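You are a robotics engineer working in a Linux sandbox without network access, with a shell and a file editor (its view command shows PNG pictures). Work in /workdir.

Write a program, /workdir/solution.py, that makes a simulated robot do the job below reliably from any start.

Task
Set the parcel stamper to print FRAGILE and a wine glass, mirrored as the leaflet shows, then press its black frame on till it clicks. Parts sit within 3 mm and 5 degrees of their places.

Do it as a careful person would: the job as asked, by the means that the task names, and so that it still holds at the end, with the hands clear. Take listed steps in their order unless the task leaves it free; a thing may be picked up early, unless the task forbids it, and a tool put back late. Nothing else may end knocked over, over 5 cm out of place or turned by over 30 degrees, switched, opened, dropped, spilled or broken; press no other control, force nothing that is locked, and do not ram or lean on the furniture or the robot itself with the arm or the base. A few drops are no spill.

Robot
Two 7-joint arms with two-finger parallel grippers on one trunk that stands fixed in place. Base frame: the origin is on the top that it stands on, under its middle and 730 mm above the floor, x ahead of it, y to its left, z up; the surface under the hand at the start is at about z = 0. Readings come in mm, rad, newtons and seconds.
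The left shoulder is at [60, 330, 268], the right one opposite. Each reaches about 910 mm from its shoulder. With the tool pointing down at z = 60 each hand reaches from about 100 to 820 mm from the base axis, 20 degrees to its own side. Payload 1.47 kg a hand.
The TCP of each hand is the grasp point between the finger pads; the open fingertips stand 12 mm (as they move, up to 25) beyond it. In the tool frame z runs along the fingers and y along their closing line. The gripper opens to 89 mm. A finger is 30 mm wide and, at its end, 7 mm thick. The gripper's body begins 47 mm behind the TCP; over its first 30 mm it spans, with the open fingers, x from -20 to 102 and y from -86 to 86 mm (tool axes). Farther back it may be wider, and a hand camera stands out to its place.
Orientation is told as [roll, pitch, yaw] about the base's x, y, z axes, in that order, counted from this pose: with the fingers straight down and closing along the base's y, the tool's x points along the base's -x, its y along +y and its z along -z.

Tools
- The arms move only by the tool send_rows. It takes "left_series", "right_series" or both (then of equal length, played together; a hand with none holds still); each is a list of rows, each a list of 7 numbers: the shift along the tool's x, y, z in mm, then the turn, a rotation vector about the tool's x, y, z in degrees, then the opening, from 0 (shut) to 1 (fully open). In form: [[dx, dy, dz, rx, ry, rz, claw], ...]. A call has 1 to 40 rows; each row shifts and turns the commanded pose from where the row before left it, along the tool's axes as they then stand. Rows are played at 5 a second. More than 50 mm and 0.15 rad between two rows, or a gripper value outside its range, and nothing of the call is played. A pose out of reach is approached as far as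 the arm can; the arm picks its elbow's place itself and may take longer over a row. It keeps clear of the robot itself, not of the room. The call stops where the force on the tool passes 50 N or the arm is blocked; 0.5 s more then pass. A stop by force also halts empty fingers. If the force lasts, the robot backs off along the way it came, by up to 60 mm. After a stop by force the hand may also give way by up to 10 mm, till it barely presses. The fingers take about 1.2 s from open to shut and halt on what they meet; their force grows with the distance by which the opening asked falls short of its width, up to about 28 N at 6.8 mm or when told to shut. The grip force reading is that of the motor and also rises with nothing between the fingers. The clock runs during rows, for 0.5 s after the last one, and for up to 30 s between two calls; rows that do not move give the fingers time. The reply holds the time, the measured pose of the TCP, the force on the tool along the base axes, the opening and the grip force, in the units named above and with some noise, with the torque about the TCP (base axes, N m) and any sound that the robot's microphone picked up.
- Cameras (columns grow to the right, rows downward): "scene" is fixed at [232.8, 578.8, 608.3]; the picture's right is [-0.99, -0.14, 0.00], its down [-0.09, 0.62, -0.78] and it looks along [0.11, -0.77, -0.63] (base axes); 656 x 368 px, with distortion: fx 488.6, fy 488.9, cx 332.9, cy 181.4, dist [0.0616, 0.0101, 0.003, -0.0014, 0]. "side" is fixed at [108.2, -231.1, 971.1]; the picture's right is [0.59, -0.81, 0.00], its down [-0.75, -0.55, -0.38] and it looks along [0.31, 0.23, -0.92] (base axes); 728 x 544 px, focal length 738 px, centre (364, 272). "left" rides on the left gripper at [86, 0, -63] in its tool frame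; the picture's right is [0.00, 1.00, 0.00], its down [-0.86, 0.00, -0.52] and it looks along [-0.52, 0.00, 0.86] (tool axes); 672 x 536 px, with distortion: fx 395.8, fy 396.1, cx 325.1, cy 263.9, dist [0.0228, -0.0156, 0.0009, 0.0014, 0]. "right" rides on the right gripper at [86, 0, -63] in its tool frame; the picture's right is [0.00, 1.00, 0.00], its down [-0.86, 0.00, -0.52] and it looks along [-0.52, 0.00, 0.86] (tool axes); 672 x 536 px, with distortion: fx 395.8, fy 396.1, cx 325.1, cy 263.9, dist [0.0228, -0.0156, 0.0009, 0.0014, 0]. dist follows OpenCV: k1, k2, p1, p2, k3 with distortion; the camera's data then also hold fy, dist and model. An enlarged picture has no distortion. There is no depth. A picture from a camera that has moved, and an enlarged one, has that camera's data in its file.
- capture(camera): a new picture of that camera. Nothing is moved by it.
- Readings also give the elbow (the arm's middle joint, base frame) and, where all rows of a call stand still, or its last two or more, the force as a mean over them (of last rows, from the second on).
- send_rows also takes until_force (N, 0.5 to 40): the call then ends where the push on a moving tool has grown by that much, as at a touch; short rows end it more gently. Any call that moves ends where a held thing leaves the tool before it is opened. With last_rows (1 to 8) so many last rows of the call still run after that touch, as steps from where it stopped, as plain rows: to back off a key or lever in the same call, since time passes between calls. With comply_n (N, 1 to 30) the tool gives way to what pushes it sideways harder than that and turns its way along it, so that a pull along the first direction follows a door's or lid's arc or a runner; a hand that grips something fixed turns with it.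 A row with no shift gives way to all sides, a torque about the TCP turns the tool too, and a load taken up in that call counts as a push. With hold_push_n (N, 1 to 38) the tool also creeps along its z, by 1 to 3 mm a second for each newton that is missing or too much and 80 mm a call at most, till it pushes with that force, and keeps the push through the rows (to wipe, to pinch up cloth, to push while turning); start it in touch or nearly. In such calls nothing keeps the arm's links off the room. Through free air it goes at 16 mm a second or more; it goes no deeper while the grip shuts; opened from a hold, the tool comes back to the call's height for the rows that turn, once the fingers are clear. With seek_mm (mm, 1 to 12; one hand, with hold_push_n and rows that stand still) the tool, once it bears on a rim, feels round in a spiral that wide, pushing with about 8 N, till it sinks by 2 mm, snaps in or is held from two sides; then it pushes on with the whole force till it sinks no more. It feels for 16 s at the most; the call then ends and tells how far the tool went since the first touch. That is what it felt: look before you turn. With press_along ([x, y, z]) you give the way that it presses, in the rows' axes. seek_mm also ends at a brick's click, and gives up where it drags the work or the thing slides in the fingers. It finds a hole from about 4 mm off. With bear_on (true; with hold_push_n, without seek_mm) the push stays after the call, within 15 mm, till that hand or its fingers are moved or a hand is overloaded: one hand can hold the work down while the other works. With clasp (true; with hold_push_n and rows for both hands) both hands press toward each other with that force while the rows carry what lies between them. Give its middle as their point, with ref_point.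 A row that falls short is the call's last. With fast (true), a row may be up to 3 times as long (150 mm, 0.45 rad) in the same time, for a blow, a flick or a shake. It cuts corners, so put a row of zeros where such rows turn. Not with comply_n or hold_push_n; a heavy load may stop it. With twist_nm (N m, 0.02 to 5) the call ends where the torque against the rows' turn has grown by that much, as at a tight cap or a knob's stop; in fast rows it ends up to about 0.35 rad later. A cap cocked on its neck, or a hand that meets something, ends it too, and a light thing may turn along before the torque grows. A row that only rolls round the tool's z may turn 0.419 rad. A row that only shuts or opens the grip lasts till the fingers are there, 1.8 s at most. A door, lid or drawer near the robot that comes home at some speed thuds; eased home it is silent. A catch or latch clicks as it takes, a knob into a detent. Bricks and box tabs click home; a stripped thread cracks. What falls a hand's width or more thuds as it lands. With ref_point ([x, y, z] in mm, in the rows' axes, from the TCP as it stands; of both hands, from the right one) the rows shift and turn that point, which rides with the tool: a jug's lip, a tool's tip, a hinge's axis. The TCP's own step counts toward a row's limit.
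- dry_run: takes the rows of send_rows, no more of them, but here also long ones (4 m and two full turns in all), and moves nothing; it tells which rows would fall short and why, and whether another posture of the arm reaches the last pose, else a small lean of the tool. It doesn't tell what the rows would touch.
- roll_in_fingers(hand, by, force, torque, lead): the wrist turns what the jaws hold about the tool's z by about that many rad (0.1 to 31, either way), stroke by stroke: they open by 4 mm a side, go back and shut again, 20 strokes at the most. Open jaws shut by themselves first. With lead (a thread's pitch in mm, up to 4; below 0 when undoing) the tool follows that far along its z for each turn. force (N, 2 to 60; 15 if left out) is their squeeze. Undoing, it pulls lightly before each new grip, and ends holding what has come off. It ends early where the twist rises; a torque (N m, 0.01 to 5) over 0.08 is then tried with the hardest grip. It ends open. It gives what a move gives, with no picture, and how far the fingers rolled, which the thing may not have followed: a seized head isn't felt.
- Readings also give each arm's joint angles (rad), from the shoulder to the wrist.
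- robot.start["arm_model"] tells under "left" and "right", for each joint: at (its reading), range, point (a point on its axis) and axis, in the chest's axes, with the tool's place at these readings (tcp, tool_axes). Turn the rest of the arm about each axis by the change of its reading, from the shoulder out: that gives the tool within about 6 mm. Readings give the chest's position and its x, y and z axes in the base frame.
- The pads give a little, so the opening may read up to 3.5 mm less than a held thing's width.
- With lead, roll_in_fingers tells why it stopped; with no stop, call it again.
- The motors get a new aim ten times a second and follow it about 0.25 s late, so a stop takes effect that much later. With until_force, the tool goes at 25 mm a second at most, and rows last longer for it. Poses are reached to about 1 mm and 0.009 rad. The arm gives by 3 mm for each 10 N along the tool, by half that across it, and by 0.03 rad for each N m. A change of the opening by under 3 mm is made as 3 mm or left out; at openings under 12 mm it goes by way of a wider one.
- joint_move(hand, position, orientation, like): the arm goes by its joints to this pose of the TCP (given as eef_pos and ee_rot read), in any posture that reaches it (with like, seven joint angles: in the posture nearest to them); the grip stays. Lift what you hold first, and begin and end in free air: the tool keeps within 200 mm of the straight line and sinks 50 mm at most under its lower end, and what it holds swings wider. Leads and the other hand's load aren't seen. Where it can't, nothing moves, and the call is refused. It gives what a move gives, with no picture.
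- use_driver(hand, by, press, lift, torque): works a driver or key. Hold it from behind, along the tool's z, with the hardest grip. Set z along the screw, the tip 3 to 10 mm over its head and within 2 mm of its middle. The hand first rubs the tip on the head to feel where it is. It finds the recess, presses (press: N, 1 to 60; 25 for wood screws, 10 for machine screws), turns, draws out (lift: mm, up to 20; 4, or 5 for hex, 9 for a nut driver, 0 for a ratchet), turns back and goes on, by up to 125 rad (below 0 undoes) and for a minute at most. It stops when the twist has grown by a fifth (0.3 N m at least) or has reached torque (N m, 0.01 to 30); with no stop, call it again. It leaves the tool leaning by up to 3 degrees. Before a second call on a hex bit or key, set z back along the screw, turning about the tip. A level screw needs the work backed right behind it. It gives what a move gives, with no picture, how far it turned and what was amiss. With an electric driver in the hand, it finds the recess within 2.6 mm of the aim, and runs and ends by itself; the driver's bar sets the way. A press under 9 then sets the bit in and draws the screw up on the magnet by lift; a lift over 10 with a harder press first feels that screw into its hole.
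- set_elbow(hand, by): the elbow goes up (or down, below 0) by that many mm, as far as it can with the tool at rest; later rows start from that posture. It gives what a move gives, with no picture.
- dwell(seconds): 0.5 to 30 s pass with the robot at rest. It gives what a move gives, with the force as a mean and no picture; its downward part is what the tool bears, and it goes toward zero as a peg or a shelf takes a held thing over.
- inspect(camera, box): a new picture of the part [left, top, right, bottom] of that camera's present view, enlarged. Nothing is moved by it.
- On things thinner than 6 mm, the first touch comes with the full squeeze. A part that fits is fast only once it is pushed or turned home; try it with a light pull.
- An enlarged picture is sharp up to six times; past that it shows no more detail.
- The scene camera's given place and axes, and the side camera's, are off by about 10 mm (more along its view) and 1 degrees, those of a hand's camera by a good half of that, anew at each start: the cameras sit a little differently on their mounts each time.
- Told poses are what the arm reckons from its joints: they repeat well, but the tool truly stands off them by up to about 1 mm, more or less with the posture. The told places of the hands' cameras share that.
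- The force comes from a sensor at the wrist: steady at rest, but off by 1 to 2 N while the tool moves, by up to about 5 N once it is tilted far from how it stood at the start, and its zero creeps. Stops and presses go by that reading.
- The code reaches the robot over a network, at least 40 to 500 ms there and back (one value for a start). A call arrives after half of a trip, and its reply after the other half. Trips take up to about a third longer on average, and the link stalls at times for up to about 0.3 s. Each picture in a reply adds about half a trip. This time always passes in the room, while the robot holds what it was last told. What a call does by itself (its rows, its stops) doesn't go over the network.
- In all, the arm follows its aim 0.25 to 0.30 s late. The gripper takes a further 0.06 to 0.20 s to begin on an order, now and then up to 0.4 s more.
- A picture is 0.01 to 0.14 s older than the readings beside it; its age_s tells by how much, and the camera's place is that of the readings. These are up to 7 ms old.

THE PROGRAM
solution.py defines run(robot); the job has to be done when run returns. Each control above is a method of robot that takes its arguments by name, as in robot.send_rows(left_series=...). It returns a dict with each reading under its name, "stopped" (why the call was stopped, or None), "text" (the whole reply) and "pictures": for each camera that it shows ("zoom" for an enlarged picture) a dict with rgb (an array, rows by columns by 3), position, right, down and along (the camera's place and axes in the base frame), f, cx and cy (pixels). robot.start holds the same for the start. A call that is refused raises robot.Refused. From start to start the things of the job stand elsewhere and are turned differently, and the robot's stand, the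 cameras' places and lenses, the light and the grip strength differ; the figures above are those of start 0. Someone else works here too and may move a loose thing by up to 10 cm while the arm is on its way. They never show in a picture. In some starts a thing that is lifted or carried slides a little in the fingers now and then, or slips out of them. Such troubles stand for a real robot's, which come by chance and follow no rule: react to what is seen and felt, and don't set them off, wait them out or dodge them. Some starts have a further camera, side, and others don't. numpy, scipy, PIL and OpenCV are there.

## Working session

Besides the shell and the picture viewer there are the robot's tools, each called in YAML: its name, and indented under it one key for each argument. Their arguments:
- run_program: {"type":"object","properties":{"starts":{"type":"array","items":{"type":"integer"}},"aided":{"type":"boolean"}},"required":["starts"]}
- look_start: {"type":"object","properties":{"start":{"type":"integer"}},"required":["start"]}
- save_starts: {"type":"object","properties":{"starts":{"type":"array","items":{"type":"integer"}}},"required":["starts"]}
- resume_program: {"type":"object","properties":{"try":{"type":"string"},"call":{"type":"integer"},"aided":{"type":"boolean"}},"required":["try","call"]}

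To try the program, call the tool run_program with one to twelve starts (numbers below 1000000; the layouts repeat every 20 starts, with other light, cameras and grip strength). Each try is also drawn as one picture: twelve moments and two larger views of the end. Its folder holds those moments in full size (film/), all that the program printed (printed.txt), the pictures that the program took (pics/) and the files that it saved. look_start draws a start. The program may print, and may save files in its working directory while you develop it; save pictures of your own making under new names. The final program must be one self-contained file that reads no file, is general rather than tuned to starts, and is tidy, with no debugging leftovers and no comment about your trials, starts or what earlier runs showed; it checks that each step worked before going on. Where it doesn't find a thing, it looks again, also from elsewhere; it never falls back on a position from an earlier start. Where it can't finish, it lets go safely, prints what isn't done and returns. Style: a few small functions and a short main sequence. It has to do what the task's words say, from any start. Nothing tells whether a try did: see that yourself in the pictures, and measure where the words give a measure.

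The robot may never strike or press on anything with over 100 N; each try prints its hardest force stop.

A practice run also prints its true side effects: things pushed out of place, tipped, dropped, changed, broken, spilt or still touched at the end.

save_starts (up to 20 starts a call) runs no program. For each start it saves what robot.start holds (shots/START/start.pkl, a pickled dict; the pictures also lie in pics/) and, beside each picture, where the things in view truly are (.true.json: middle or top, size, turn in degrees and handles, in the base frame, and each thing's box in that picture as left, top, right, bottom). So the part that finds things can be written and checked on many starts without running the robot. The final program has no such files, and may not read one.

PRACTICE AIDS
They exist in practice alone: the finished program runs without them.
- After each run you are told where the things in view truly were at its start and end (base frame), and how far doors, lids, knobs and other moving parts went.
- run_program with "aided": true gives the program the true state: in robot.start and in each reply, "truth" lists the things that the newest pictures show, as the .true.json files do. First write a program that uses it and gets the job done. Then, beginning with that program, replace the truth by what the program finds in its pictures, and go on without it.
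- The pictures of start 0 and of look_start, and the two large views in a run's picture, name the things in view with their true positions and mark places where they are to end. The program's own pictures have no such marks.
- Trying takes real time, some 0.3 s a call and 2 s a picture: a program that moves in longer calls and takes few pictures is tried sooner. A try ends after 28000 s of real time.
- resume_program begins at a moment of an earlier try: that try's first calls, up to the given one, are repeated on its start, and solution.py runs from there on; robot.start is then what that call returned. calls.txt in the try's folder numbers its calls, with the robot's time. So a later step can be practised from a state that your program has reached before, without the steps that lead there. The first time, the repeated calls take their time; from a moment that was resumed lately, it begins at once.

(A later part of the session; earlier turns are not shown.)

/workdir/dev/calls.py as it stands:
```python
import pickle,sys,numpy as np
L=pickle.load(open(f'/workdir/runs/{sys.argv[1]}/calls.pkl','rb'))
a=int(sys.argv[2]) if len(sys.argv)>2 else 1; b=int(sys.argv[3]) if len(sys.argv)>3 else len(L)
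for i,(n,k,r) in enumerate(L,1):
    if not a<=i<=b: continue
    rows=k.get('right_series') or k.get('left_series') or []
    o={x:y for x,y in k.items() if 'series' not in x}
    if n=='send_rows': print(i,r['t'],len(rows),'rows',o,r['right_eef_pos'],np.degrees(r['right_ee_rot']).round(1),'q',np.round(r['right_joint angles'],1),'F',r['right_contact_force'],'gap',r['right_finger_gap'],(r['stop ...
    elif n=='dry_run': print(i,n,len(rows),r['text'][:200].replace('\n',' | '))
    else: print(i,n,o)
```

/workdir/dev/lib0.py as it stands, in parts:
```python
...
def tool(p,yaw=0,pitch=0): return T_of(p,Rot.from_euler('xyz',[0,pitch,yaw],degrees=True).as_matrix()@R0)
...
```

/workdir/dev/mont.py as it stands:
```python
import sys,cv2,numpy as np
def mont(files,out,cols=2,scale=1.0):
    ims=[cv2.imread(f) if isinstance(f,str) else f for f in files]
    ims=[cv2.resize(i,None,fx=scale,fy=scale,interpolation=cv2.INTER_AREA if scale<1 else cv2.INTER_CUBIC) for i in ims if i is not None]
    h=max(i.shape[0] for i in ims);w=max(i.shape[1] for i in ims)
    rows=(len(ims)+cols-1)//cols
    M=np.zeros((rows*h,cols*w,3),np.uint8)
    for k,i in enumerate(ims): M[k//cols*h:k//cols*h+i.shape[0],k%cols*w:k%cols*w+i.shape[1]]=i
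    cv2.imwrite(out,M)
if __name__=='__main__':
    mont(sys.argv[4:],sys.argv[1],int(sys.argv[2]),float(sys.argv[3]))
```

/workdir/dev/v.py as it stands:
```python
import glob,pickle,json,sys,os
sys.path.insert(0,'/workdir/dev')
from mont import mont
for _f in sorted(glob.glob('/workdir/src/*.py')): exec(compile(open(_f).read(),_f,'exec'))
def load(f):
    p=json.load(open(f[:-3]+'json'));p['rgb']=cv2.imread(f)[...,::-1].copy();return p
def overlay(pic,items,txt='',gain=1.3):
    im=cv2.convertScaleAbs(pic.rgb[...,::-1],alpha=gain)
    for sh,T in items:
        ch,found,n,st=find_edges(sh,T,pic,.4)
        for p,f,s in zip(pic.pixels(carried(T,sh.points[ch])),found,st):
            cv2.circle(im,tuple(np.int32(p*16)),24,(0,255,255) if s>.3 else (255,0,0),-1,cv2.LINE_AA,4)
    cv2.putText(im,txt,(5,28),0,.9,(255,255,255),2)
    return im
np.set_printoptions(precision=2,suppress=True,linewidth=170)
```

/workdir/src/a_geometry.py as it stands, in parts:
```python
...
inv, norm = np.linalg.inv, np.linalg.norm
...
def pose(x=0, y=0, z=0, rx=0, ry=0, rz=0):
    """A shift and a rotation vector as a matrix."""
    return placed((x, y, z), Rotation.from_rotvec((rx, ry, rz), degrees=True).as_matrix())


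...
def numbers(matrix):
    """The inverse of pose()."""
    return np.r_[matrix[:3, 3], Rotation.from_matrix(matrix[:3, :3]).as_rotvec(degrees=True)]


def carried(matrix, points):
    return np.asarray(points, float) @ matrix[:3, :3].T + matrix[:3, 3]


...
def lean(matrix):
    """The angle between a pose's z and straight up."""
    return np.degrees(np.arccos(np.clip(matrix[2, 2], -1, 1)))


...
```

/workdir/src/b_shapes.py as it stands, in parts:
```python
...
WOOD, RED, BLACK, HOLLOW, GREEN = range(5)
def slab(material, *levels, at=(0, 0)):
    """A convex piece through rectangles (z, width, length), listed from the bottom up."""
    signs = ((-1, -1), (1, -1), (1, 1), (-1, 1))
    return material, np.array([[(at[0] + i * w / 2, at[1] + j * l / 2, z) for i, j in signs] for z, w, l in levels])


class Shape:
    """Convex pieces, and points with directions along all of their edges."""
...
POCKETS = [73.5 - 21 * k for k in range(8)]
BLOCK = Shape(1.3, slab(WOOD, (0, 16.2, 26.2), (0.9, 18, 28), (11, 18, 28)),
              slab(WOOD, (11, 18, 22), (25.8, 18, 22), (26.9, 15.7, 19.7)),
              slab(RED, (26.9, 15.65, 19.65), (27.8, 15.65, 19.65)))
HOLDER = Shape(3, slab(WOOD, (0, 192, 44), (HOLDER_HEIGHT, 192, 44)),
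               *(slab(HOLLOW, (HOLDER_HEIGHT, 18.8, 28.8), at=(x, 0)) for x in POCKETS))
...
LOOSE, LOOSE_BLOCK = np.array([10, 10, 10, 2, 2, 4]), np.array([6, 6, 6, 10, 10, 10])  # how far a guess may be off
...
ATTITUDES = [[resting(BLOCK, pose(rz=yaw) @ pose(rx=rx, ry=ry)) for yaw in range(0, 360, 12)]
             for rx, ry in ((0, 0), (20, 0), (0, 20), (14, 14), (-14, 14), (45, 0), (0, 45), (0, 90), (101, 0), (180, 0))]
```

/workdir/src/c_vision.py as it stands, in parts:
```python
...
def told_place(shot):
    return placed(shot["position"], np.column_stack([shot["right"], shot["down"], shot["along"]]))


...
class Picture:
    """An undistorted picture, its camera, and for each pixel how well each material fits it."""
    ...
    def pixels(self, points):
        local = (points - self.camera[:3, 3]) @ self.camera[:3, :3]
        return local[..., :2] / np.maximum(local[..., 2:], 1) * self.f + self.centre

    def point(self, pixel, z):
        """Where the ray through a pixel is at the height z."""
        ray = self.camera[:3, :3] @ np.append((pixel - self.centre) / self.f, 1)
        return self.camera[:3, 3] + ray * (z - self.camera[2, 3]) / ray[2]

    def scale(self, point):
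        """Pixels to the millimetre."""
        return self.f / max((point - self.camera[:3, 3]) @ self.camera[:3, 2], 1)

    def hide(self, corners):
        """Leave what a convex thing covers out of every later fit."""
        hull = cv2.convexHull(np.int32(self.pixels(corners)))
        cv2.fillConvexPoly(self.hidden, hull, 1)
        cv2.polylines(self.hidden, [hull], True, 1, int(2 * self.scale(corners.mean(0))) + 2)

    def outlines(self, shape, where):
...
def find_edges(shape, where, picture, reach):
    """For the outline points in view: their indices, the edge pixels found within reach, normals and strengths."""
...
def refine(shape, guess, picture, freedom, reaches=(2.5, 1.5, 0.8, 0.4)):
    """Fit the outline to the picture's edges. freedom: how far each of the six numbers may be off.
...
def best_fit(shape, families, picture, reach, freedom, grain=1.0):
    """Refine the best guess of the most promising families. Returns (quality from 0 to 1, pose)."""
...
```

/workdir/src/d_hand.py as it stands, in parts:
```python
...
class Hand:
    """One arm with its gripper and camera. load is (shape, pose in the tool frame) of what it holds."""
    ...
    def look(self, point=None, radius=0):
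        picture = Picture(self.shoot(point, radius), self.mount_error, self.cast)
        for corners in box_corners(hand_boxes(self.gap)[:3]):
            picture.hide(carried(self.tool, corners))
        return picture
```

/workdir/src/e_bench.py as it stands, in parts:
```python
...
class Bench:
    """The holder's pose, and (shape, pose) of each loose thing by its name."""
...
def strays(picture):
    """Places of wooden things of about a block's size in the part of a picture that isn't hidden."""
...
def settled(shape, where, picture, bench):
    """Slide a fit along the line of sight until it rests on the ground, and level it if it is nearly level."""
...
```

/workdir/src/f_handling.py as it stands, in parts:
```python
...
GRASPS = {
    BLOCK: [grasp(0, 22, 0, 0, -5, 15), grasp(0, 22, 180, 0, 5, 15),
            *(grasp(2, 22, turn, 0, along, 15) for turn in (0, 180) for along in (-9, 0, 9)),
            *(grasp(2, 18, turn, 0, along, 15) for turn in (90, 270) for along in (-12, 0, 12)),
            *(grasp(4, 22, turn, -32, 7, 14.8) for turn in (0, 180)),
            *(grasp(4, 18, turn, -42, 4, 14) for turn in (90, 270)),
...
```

View /workdir/dev/m1.png

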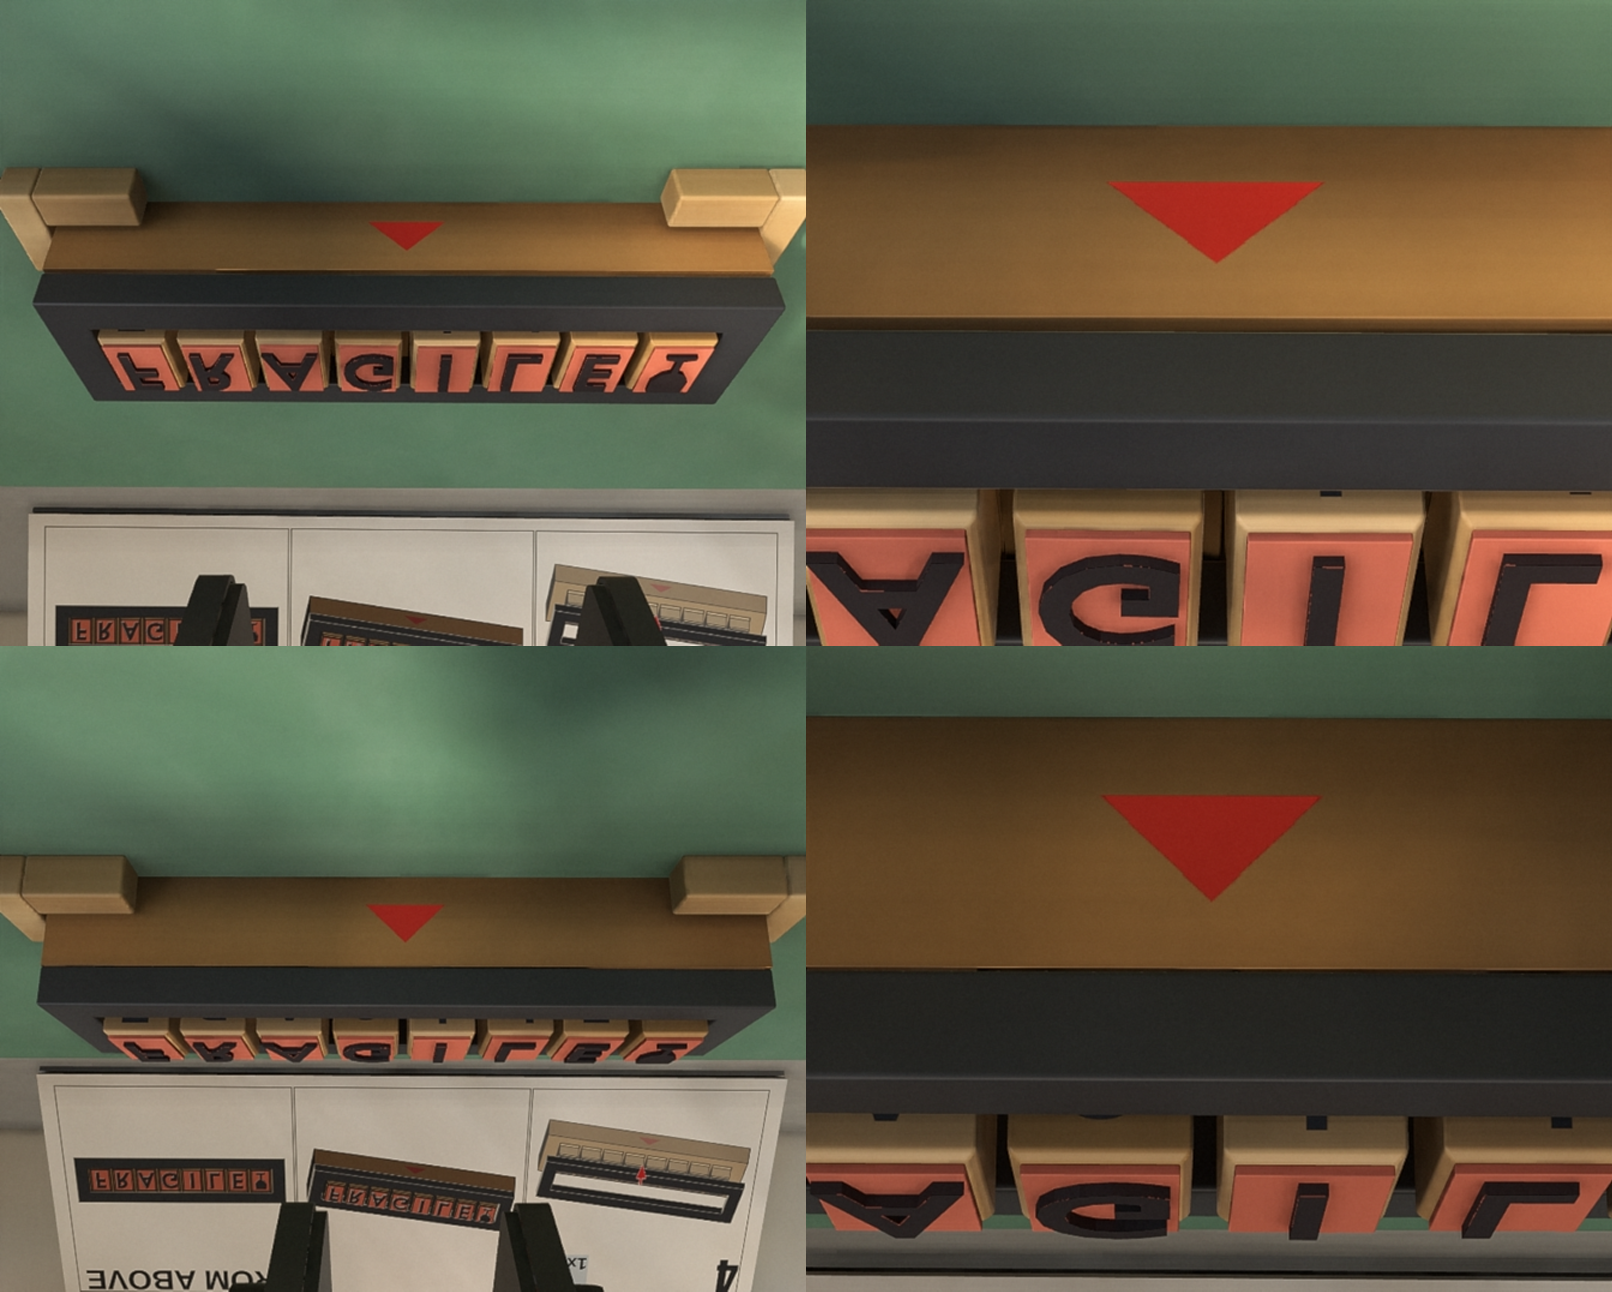

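```bash
cd /workdir && python3 dev/calls.py 008_start0 22 | cut -c1-200; python3 - <<'E'
import pickle,numpy as np
np.set_printoptions(precision=2,suppress=True,linewidth=170)
L=pickle.load(open('/workdir/runs/007_start0/calls.pkl','rb'))
for i,(n,k,r) in enumerate(L,1):
    if n=='send_rows' and len(k.get('right_series',[]))>7 and 'until_force' not in k: print(i,len(k['right_series']),np.round(r['right_eef_pos']),np.degrees(r['right_ee_rot']).round(),np.array(r['right_joint angles']),np.round(r['right_elbow']))
E
```

```text
22 354.6 26 rows {'until_force': 6} [362.0, -129.4, 60.3] [ 0.   0.1 89.7] q [ 2.2  0.5 -1.6  2.6  0.8  0.8  1.6] F [-0.6, 0.2, 0.7] gap 44.0 stopped in row 23 (right hand): the force on the tool chan
23 inspect {'camera': 'right', 'box': [0, 0, 672, 536]}
24 356.7 5 rows {'hold_push_n': 8} [362.3, -129.2, 60.1] [ 0.1  0.1 89.7] q [ 2.2  0.5 -1.6  2.6  0.8  0.8  1.6] F [-3.2, -1.1, 6.8] gap 44.0  
25 358.4 5 rows {'hold_push_n': 14} [362.4, -129.0, 59.9] [ 0.1  0.1 89.7] q [ 2.2  0.5 -1.6  2.6  0.8  0.8  1.6] F [-3.2, -1.8, 11.9] gap 44.0  
26 360.2 5 rows {'hold_push_n': 20} [362.3, -129.0, 58.8] [ 0.2  0.3 89.7] q [ 2.2  0.5 -1.6  2.6  0.8  0.8  1.6] F [-6.4, -1.8, 18.7] gap 44.0  snap
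27 362.0 5 rows {'hold_push_n': 28} [362.7, -128.8, 58.6] [ 0.2  0.5 89.8] q [ 2.2  0.5 -1.5  2.6  0.8  0.8  1.6] F [-9.1, -4.2, 27.7] gap 44.0  
28 363.7 5 rows {'hold_push_n': 36} [363.3, -128.2, 54.2] [ 0.2  0.6 89.9] q [ 2.2  0.5 -1.5  2.6  0.8  0.8  1.6] F [-11.1, -2.6, 30.9] gap 44.0  
29 inspect {'camera': 'right', 'box': [0, 0, 672, 536]}
30 366.1 1 rows {} [363.1, -128.1, 54.4] [ 0.2  0.6 89.9] q [ 2.2  0.5 -1.5  2.6  0.8  0.8  1.6] F [-0.5, 0.4, 0.1] gap 54.0  pop
31 367.3 1 rows {} [362.0, -128.5, 84.2] [ 0.   0.5 89.9] q [ 2.3  0.6 -1.7  2.6  0.8  0.8  1.6] F [-0.6, 0.4, 0.2] gap 54.0  
32 dry_run 19 every row is in reach
33 368.7 1 rows {} [361.5, -128.9, 86.4] [ 0.   0.5 89.9] q [ 2.3  0.6 -1.7  2.6  0.8  0.9  1.6] F [-0.9, 0.3, 0.0] gap 54.0  
34 376.3 34 rows {} [314.6, -128.4, 152.5] [ -0.1 -29.1   0.2] q [ 3.1  1.1 -2.   2.9  1.   0.7 -2.9] F [-0.3, 0.6, -0.2] gap 54.0  
35 inspect {'camera': 'right', 'box': [122, 23, 549, 364]}
4 12 [ 349. -209.  337.] [  0.  21. -90.] [ 0.9  -0.8  -0.53  2.37 -0.04  1.32 -1.08] [ -30. -486.  505.]
7 12 [ 372. -128.  156.] [-0. -4.  0.] [ 1.4  -0.37 -0.79  2.53 -0.4   0.87 -2.24] [  85. -407.  555.]
10 12 [ 364. -181.  149.] [  0.  -4. -90.] [ 1.05 -0.36 -0.55  2.59 -0.31  0.93 -0.84] [  53. -398.  558.]
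13 12 [ 351. -128.  175.] [  0.   1. 180.] [ 0.87 -0.34 -0.24  2.54 -0.11  0.93  0.7 ] [  37. -376.  561.]
16 12 [362. -74. 148.] [ 0. -4. 90.] [ 0.7  -0.16 -0.02  2.47  0.07  0.79  2.2 ] [  65. -327.  566.]
19 24 [ 361. -187.  317.] [  0.  21. -90.] [ 1.28 -0.93 -0.75  2.39 -0.31  1.27 -0.82] [  34. -543.  475.]
25 8 [ 360. -457.  316.] [  0.  21. -90.] [ 1.02 -1.18 -0.97  2.12 -0.54  1.73 -1.28] [ -39. -574.  406.]
32 14 [362.  84. 317.] [ -0.  21. -90.] [ 1.79 -0.17 -0.88  2.    0.12  0.96 -0.73] [ 103. -338.  562.]
42 20 [472.  28.  96.] [  0.   0. 117.] [ 1.46  0.58 -0.84  1.87  0.53  0.94  1.47] [ 121. -146.  494.]
51 20 [ 361. -186.  317.] [  0.  21. -90.] [ 1.6  -1.19 -0.84  2.35 -0.59  1.44 -0.55] [ 106. -588.  410.]
54 8 [ 361. -456.  317.] [  0.  21. -90.] [ 1.26 -1.47 -0.88  2.08 -0.73  1.93 -1.05] [  10. -617.  331.]
57 14 [362.  84. 317.] [ -0.  21. -90.] [ 2.39 -0.58 -1.27  1.98 -0.45  1.04 -0.32] [ 202. -395.  521.]
64 20 [444. 110.  96.] [ -0.  -0. 113.] [ 3.06 -1.17 -1.74  1.64 -1.18  1.39  2.66] [ 336. -301.  375.]
72 10 [ 287. -202.  105.] [-0.  0. 90.] [ 1.73 -1.42 -1.2   2.81 -1.18  1.54  2.99] [ 153. -606.  332.]
84 20 [ 373. -385.   96.] [  -0.    0. -113.] [ 1.32 -1.69 -1.29  2.62 -1.38  1.8  -0.36] [  37. -626.  248.]
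92 20 [ 288. -181.  105.] [-0. -0. 90.] [ 1.68 -1.07 -1.15  2.81 -1.01  1.22  2.93] [ 133. -570.  429.]
104 24 [476. 184.  96.] [  0.  -0. -81.] [ 1.    0.81 -0.16  1.26  0.13  1.09 -0.9 ] [ 201. -127.  433.]
112 24 [ 286. -159.  104.] [ 0. -0. 90.] [ 1.07 -0.49 -0.48  2.85 -0.31  0.75  2.45] [  36. -426.  549.]
124 34 [ 488. -315.   95.] [ 0.  0. -1.] [ 1.75 -0.68 -1.66  2.31 -0.85  0.97 -2.48] [ 145. -504.  494.]
132 12 [ 288. -138.  103.] [  0.  -0. -90.] [ 1.36 -0.48 -0.71  2.8  -0.45  0.78 -0.52] [  73. -436.  546.]
145 12 [392. 128.  96.] [  0.  -0. 175.] [ 1.59  0.62 -0.77  1.78  0.51  0.96  0.71] [  92. -129.  485.]
153 12 [ 286. -117.  105.] [ 0. -0. 90.] [ 2.86  0.65 -2.06  2.72  0.75  0.92  1.76] [ -79. -241.  516.]
166 12 [ 247. -436.   96.] [-0.  0. -1.] [ 2.1   0.91 -2.46  3.04  0.64  0.98  2.18] [ -15. -135.  481.]
174 12 [286. -96. 104.] [ 0.  0. 90.] [ 2.72  0.78 -1.9   2.65  0.9   1.03  1.7 ] [ -97. -204.  488.]
186 18 [334.  45.  95.] [   0.   -0. -140.] [ 1.95  0.35 -1.03  2.22  0.42  0.79 -0.06] [  56. -197.  534.]
194 8 [287. -75. 106.] [  0.   0. -90.] [ 1.87 -0.43 -1.05  2.65 -0.54  0.79 -0.32] [ 132. -411.  545.]
207 20 [ 327. -253.   96.] [ -0.   0. 111.] [ 0.88 -0.54 -0.68  2.87 -0.48  0.77  1.83] [  12. -441.  540.]
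226 24 [ 412. -187.  216.] [ -0.  21. -90.] [ 1.44 -0.83 -1.09  2.47 -0.46  1.   -0.88] [  80. -534.  484.]
```

```bash
cd /workdir
cat > dev/dims.py <<'E'
from v import *
def levels(d):
    ch,hb,hz,hc,hp,bw,bl,yl,tw,tl,pw,pl=d
    return [slab(WOOD,(0,bw-2*ch,bl-2*ch),(ch,bw,bl),(hb,bw,bl)),slab(WOOD,(hb,bw,yl),(hz,bw,yl),(hc,tw,tl)),slab(RED,(hc,pw,pl),(hp,pw,pl))]
names='ch hb hz hc hp bw bl yl tw tl pw pl'.split()
d0=np.array([.9,11,25.8,26.9,27.8,18,28,22,15.7,19.7,15.65,19.65])
def pts(d):
    out=[]
    for (m,r),(_,r0) in zip(levels(d),levels(d0)):
        for (s,e),(s0,e0) in zip(((r,np.roll(r,1,1)),(r[:-1],r[1:])),((r0,np.roll(r0,1,1)),(r0[:-1],r0[1:]))):
            for a,b,a0,b0 in zip(*(x.reshape(-1,3) for x in (s,e,s0,e0))):
                c=int(norm(b0-a0)/1.3); out+=[a+(b-a)*(k+1)/(c+1) for k in range(c)]
    return np.array(out)
P0=pts(d0); dP=np.array([pts(d0+u)-P0 for u in np.eye(12)])
V=[]
for run in ('006_start9','007_start0'):
    cast,me,holder,th=pickle.load(open(f'runs/{run}/state.pkl','rb'))
    fs=sorted(glob.glob(f'runs/{run}/pics/*zoom.png'))
    for f in fs[5:]:
        sh=load(f)
        if sh['f']<700: continue
        p=Picture(sh,me,cast); cz=p.camera[2,3]
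        if cz<175 and cz>160: continue
        spots=list(strays(p))
        if not spots: continue
        c=p.point(np.array([336,268]),20); spot=min(spots,key=lambda s:norm(s-c))
        q,W=best_fit(BLOCK,[[pose(*spot[:2],6)@a for a in ATTITUDES[0]]],p,14,LOOSE_BLOCK)
        if q<.8 or lean(W)>5 or abs(W[2,3]-6)>8: continue
        print(f[-12:],round(cz),round(q,2),'z',W[2,3].round(1),'lean',lean(W).round(1))
        b=Bench(); b.holder=holder
        W=refine(BLOCK,settled(BLOCK,W,p,b),p,np.array([2,2,.001,.001,.001,3]))[1]
        V.append((p,W,find_edges(BLOCK,W,p,.5)))
def res(x):
    P=P0+np.tensordot(x[:12],dP,1); r=[x[:12]*.3]
    for k,(p,W,(ch,fo,n,st)) in enumerate(V):
        a=x[12+4*k:16+4*k]; r+=[((p.pixels(carried(W@pose(*a[:3],rz=a[3]),P[ch]))-fo)*n).sum(1)/p.scale(W[:3,3])*st/.1,[a[2]/.3]]
    return np.concatenate(r)
s=least_squares(res,np.zeros(12+4*len(V)),loss='soft_l1')
sd=np.sqrt(np.diag(inv(s.jac.T@s.jac)))
for n,a,b in zip(names,d0+s.x[:12],sd): print(n,round(a,2),round(b,2))
print(np.median(abs(res(s.x*0))),np.median(abs(s.fun)),s.x[14::4])
E
python3 dev/dims.py
```

```text
025_zoom.png 406 0.84 z 4.3 lean 0.3
026_zoom.png 405 0.85 z 2.6 lean 0.5
031_zoom.png 405 0.89 z 3.5 lean 0.2
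032_zoom.png 405 0.88 z 3.4 lean 0.5
034_zoom.png 405 0.9 z 2.4 lean 0.5
040_zoom.png 406 0.89 z 5.7 lean 0.4
041_zoom.png 406 0.9 z 5.3 lean 0.3
042_zoom.png 406 0.89 z 5.3 lean 0.7
043_zoom.png 406 0.82 z 4.3 lean 0.4
044_zoom.png 406 0.89 z 5.1 lean 0.6
025_zoom.png 406 0.86 z 2.3 lean 0.9
026_zoom.png 406 0.85 z 4.4 lean 0.9
027_zoom.png 406 0.89 z 4.2 lean 0.7
032_zoom.png 405 0.87 z 2.6 lean 1.1
033_zoom.png 405 0.89 z 5.0 lean 0.8
034_zoom.png 405 0.88 z 3.2 lean 0.9
035_zoom.png 405 0.87 z 4.3 lean 0.8
041_zoom.png 406 0.88 z 5.3 lean 0.7
042_zoom.png 406 0.89 z 6.1 lean 0.7
043_zoom.png 406 0.83 z 4.1 lean 0.6
044_zoom.png 406 0.9 z 5.6 lean 0.3
071_zoom.png 407 0.9 z 5.5 lean 0.3
ch 0.98 0.21
hb 11.02 0.21
hz 25.5 0.2
hc 26.66 0.19
hp 27.56 0.2
bw 17.92 0.01
bl 27.94 0.02
yl 21.89 0.02
tw 15.71 0.02
tl 19.68 0.02
pw 15.67 0.01
pl 19.62 0.02
0.7440081642547325 0.4841968768755499 [ 0.08  0.03 -0.88 -0.29 -1.29  0.57  0.23 -0.04 -0.06 -0.07 -0.06  1.3   0.17 -0.32  0.63 -0.79 -0.52  0.93  0.57 -1.03  0.07  0.21]
```

```bash
cd /workdir && python3 - <<'E'
def sub(f,a,b):
    s=open(f).read(); assert s.count(a)==1,(f,a,s.count(a)); open(f,'w').write(s.replace(a,b))
s=open('src/b_shapes.py').read()
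a=s.index('BLOCK = Shape'); b=s.index('HOLDER = Shape')
s=s[:a]+'''BLOCK = Shape(1.3, slab(WOOD, (0, 16, 26), (1, 17.9, 27.9), (11, 17.9, 27.9)),
              slab(WOOD, (11, 17.9, 21.9), (25.5, 17.9, 21.9), (26.7, 15.7, 19.7)),
              slab(RED, (26.7, 15.65, 19.6), (27.6, 15.65, 19.6)))
'''+s[b:]
open('src/b_shapes.py','w').write(s)
sub('src/c_vision.py','''    def hide(self, corners):
        """Leave what a convex thing covers out of every later fit."""
        hull = cv2.convexHull(np.int32(self.pixels(corners)))
        cv2.fillConvexPoly(self.hidden, hull, 1)
        cv2.polylines(self.hidden, [hull], True, 1, int(2 * self.scale(corners.mean(0))) + 2)
''','''    def hide(self, corners, margin=1.0):
        """Leave what a convex thing covers out of every later fit."""
        hull = cv2.convexHull(np.int32(self.pixels(corners)))
        cv2.fillConvexPoly(self.hidden, hull, 1)
        cv2.polylines(self.hidden, [hull], True, 1, int(2 * margin * self.scale(corners.mean(0))) + 1)
''')
sub('src/d_hand.py','picture.hide(carried(self.tool, corners))','picture.hide(carried(self.tool, corners), 0.2)')
E
cat > dev/t2.py <<'E'
from v import *
run='007_start0'
cast,me,holder,th=pickle.load(open(f'runs/{run}/state.pkl','rb'))
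st=pickle.load(open('shots/0/start.pkl','rb'))
class R: start=st
h=Hand(R,'right'); h.cast,h.mount_error=cast,me
ims=[]
for f in sorted(glob.glob(f'runs/{run}/pics/*zoom.png')):
    sh=load(f)
    if not(sh['f']>1000 and sh['position'][2]<200): continue
    h.tool=told_place(sh)@inv(h.mount); h.gap=21.8; h.shoot=lambda *a:sh
    p=h.look()
    fits=[]
    for g in GRASPS[BLOCK][:2]:
        held=inv(g[2]); closing=abs(held[1,:3])
        fits.append(best_fit(BLOCK,[[h.tool@held]],p,2,np.r_[4-2.5*closing,.3+6*closing])+(held,))
    q,W,held=max(fits,key=lambda f:f[0])
    H=inv(h.tool)@W; print(f[-12:],round(q,2),H[:3,3],'pitch',np.degrees(np.arcsin(H[0,2])).round(2),numbers(inv(held)@H)[3:])
    ims.append(overlay(p,[(BLOCK,W)]))
mont(ims,'dev/m1.png',4,.7)
E
python3 dev/t2.py
```

```text
087_zoom.png 0.85 [ 7.34  0.43 38.27] pitch 0.48 [-0.12  0.48 -0.01]
111_zoom.png 0.78 [ 5.17  0.46 38.4 ] pitch 0.24 [-0.13  0.24 -0.14]
134_zoom.png 0.83 [ 5.08  0.43 38.06] pitch 1.37 [-0.07  1.37 -0.03]
158_zoom.png 0.76 [-3.62  0.37 37.22] pitch 0.85 [-0.05 -0.85 -0.  ]
181_zoom.png 0.85 [ 6.84  0.45 40.53] pitch 1.32 [-0.08  1.32 -0.05]
204_zoom.png 0.82 [ 5.57  0.48 38.3 ] pitch 1.07 [-0.11  1.07 -0.02]
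226_zoom.png 0.85 [-3.75  0.41 38.91] pitch 0.88 [ 0.15 -0.88 -0.12]
249_zoom.png 0.82 [ 7.01  0.48 40.55] pitch 0.74 [-0.16  0.74 -0.13]
```

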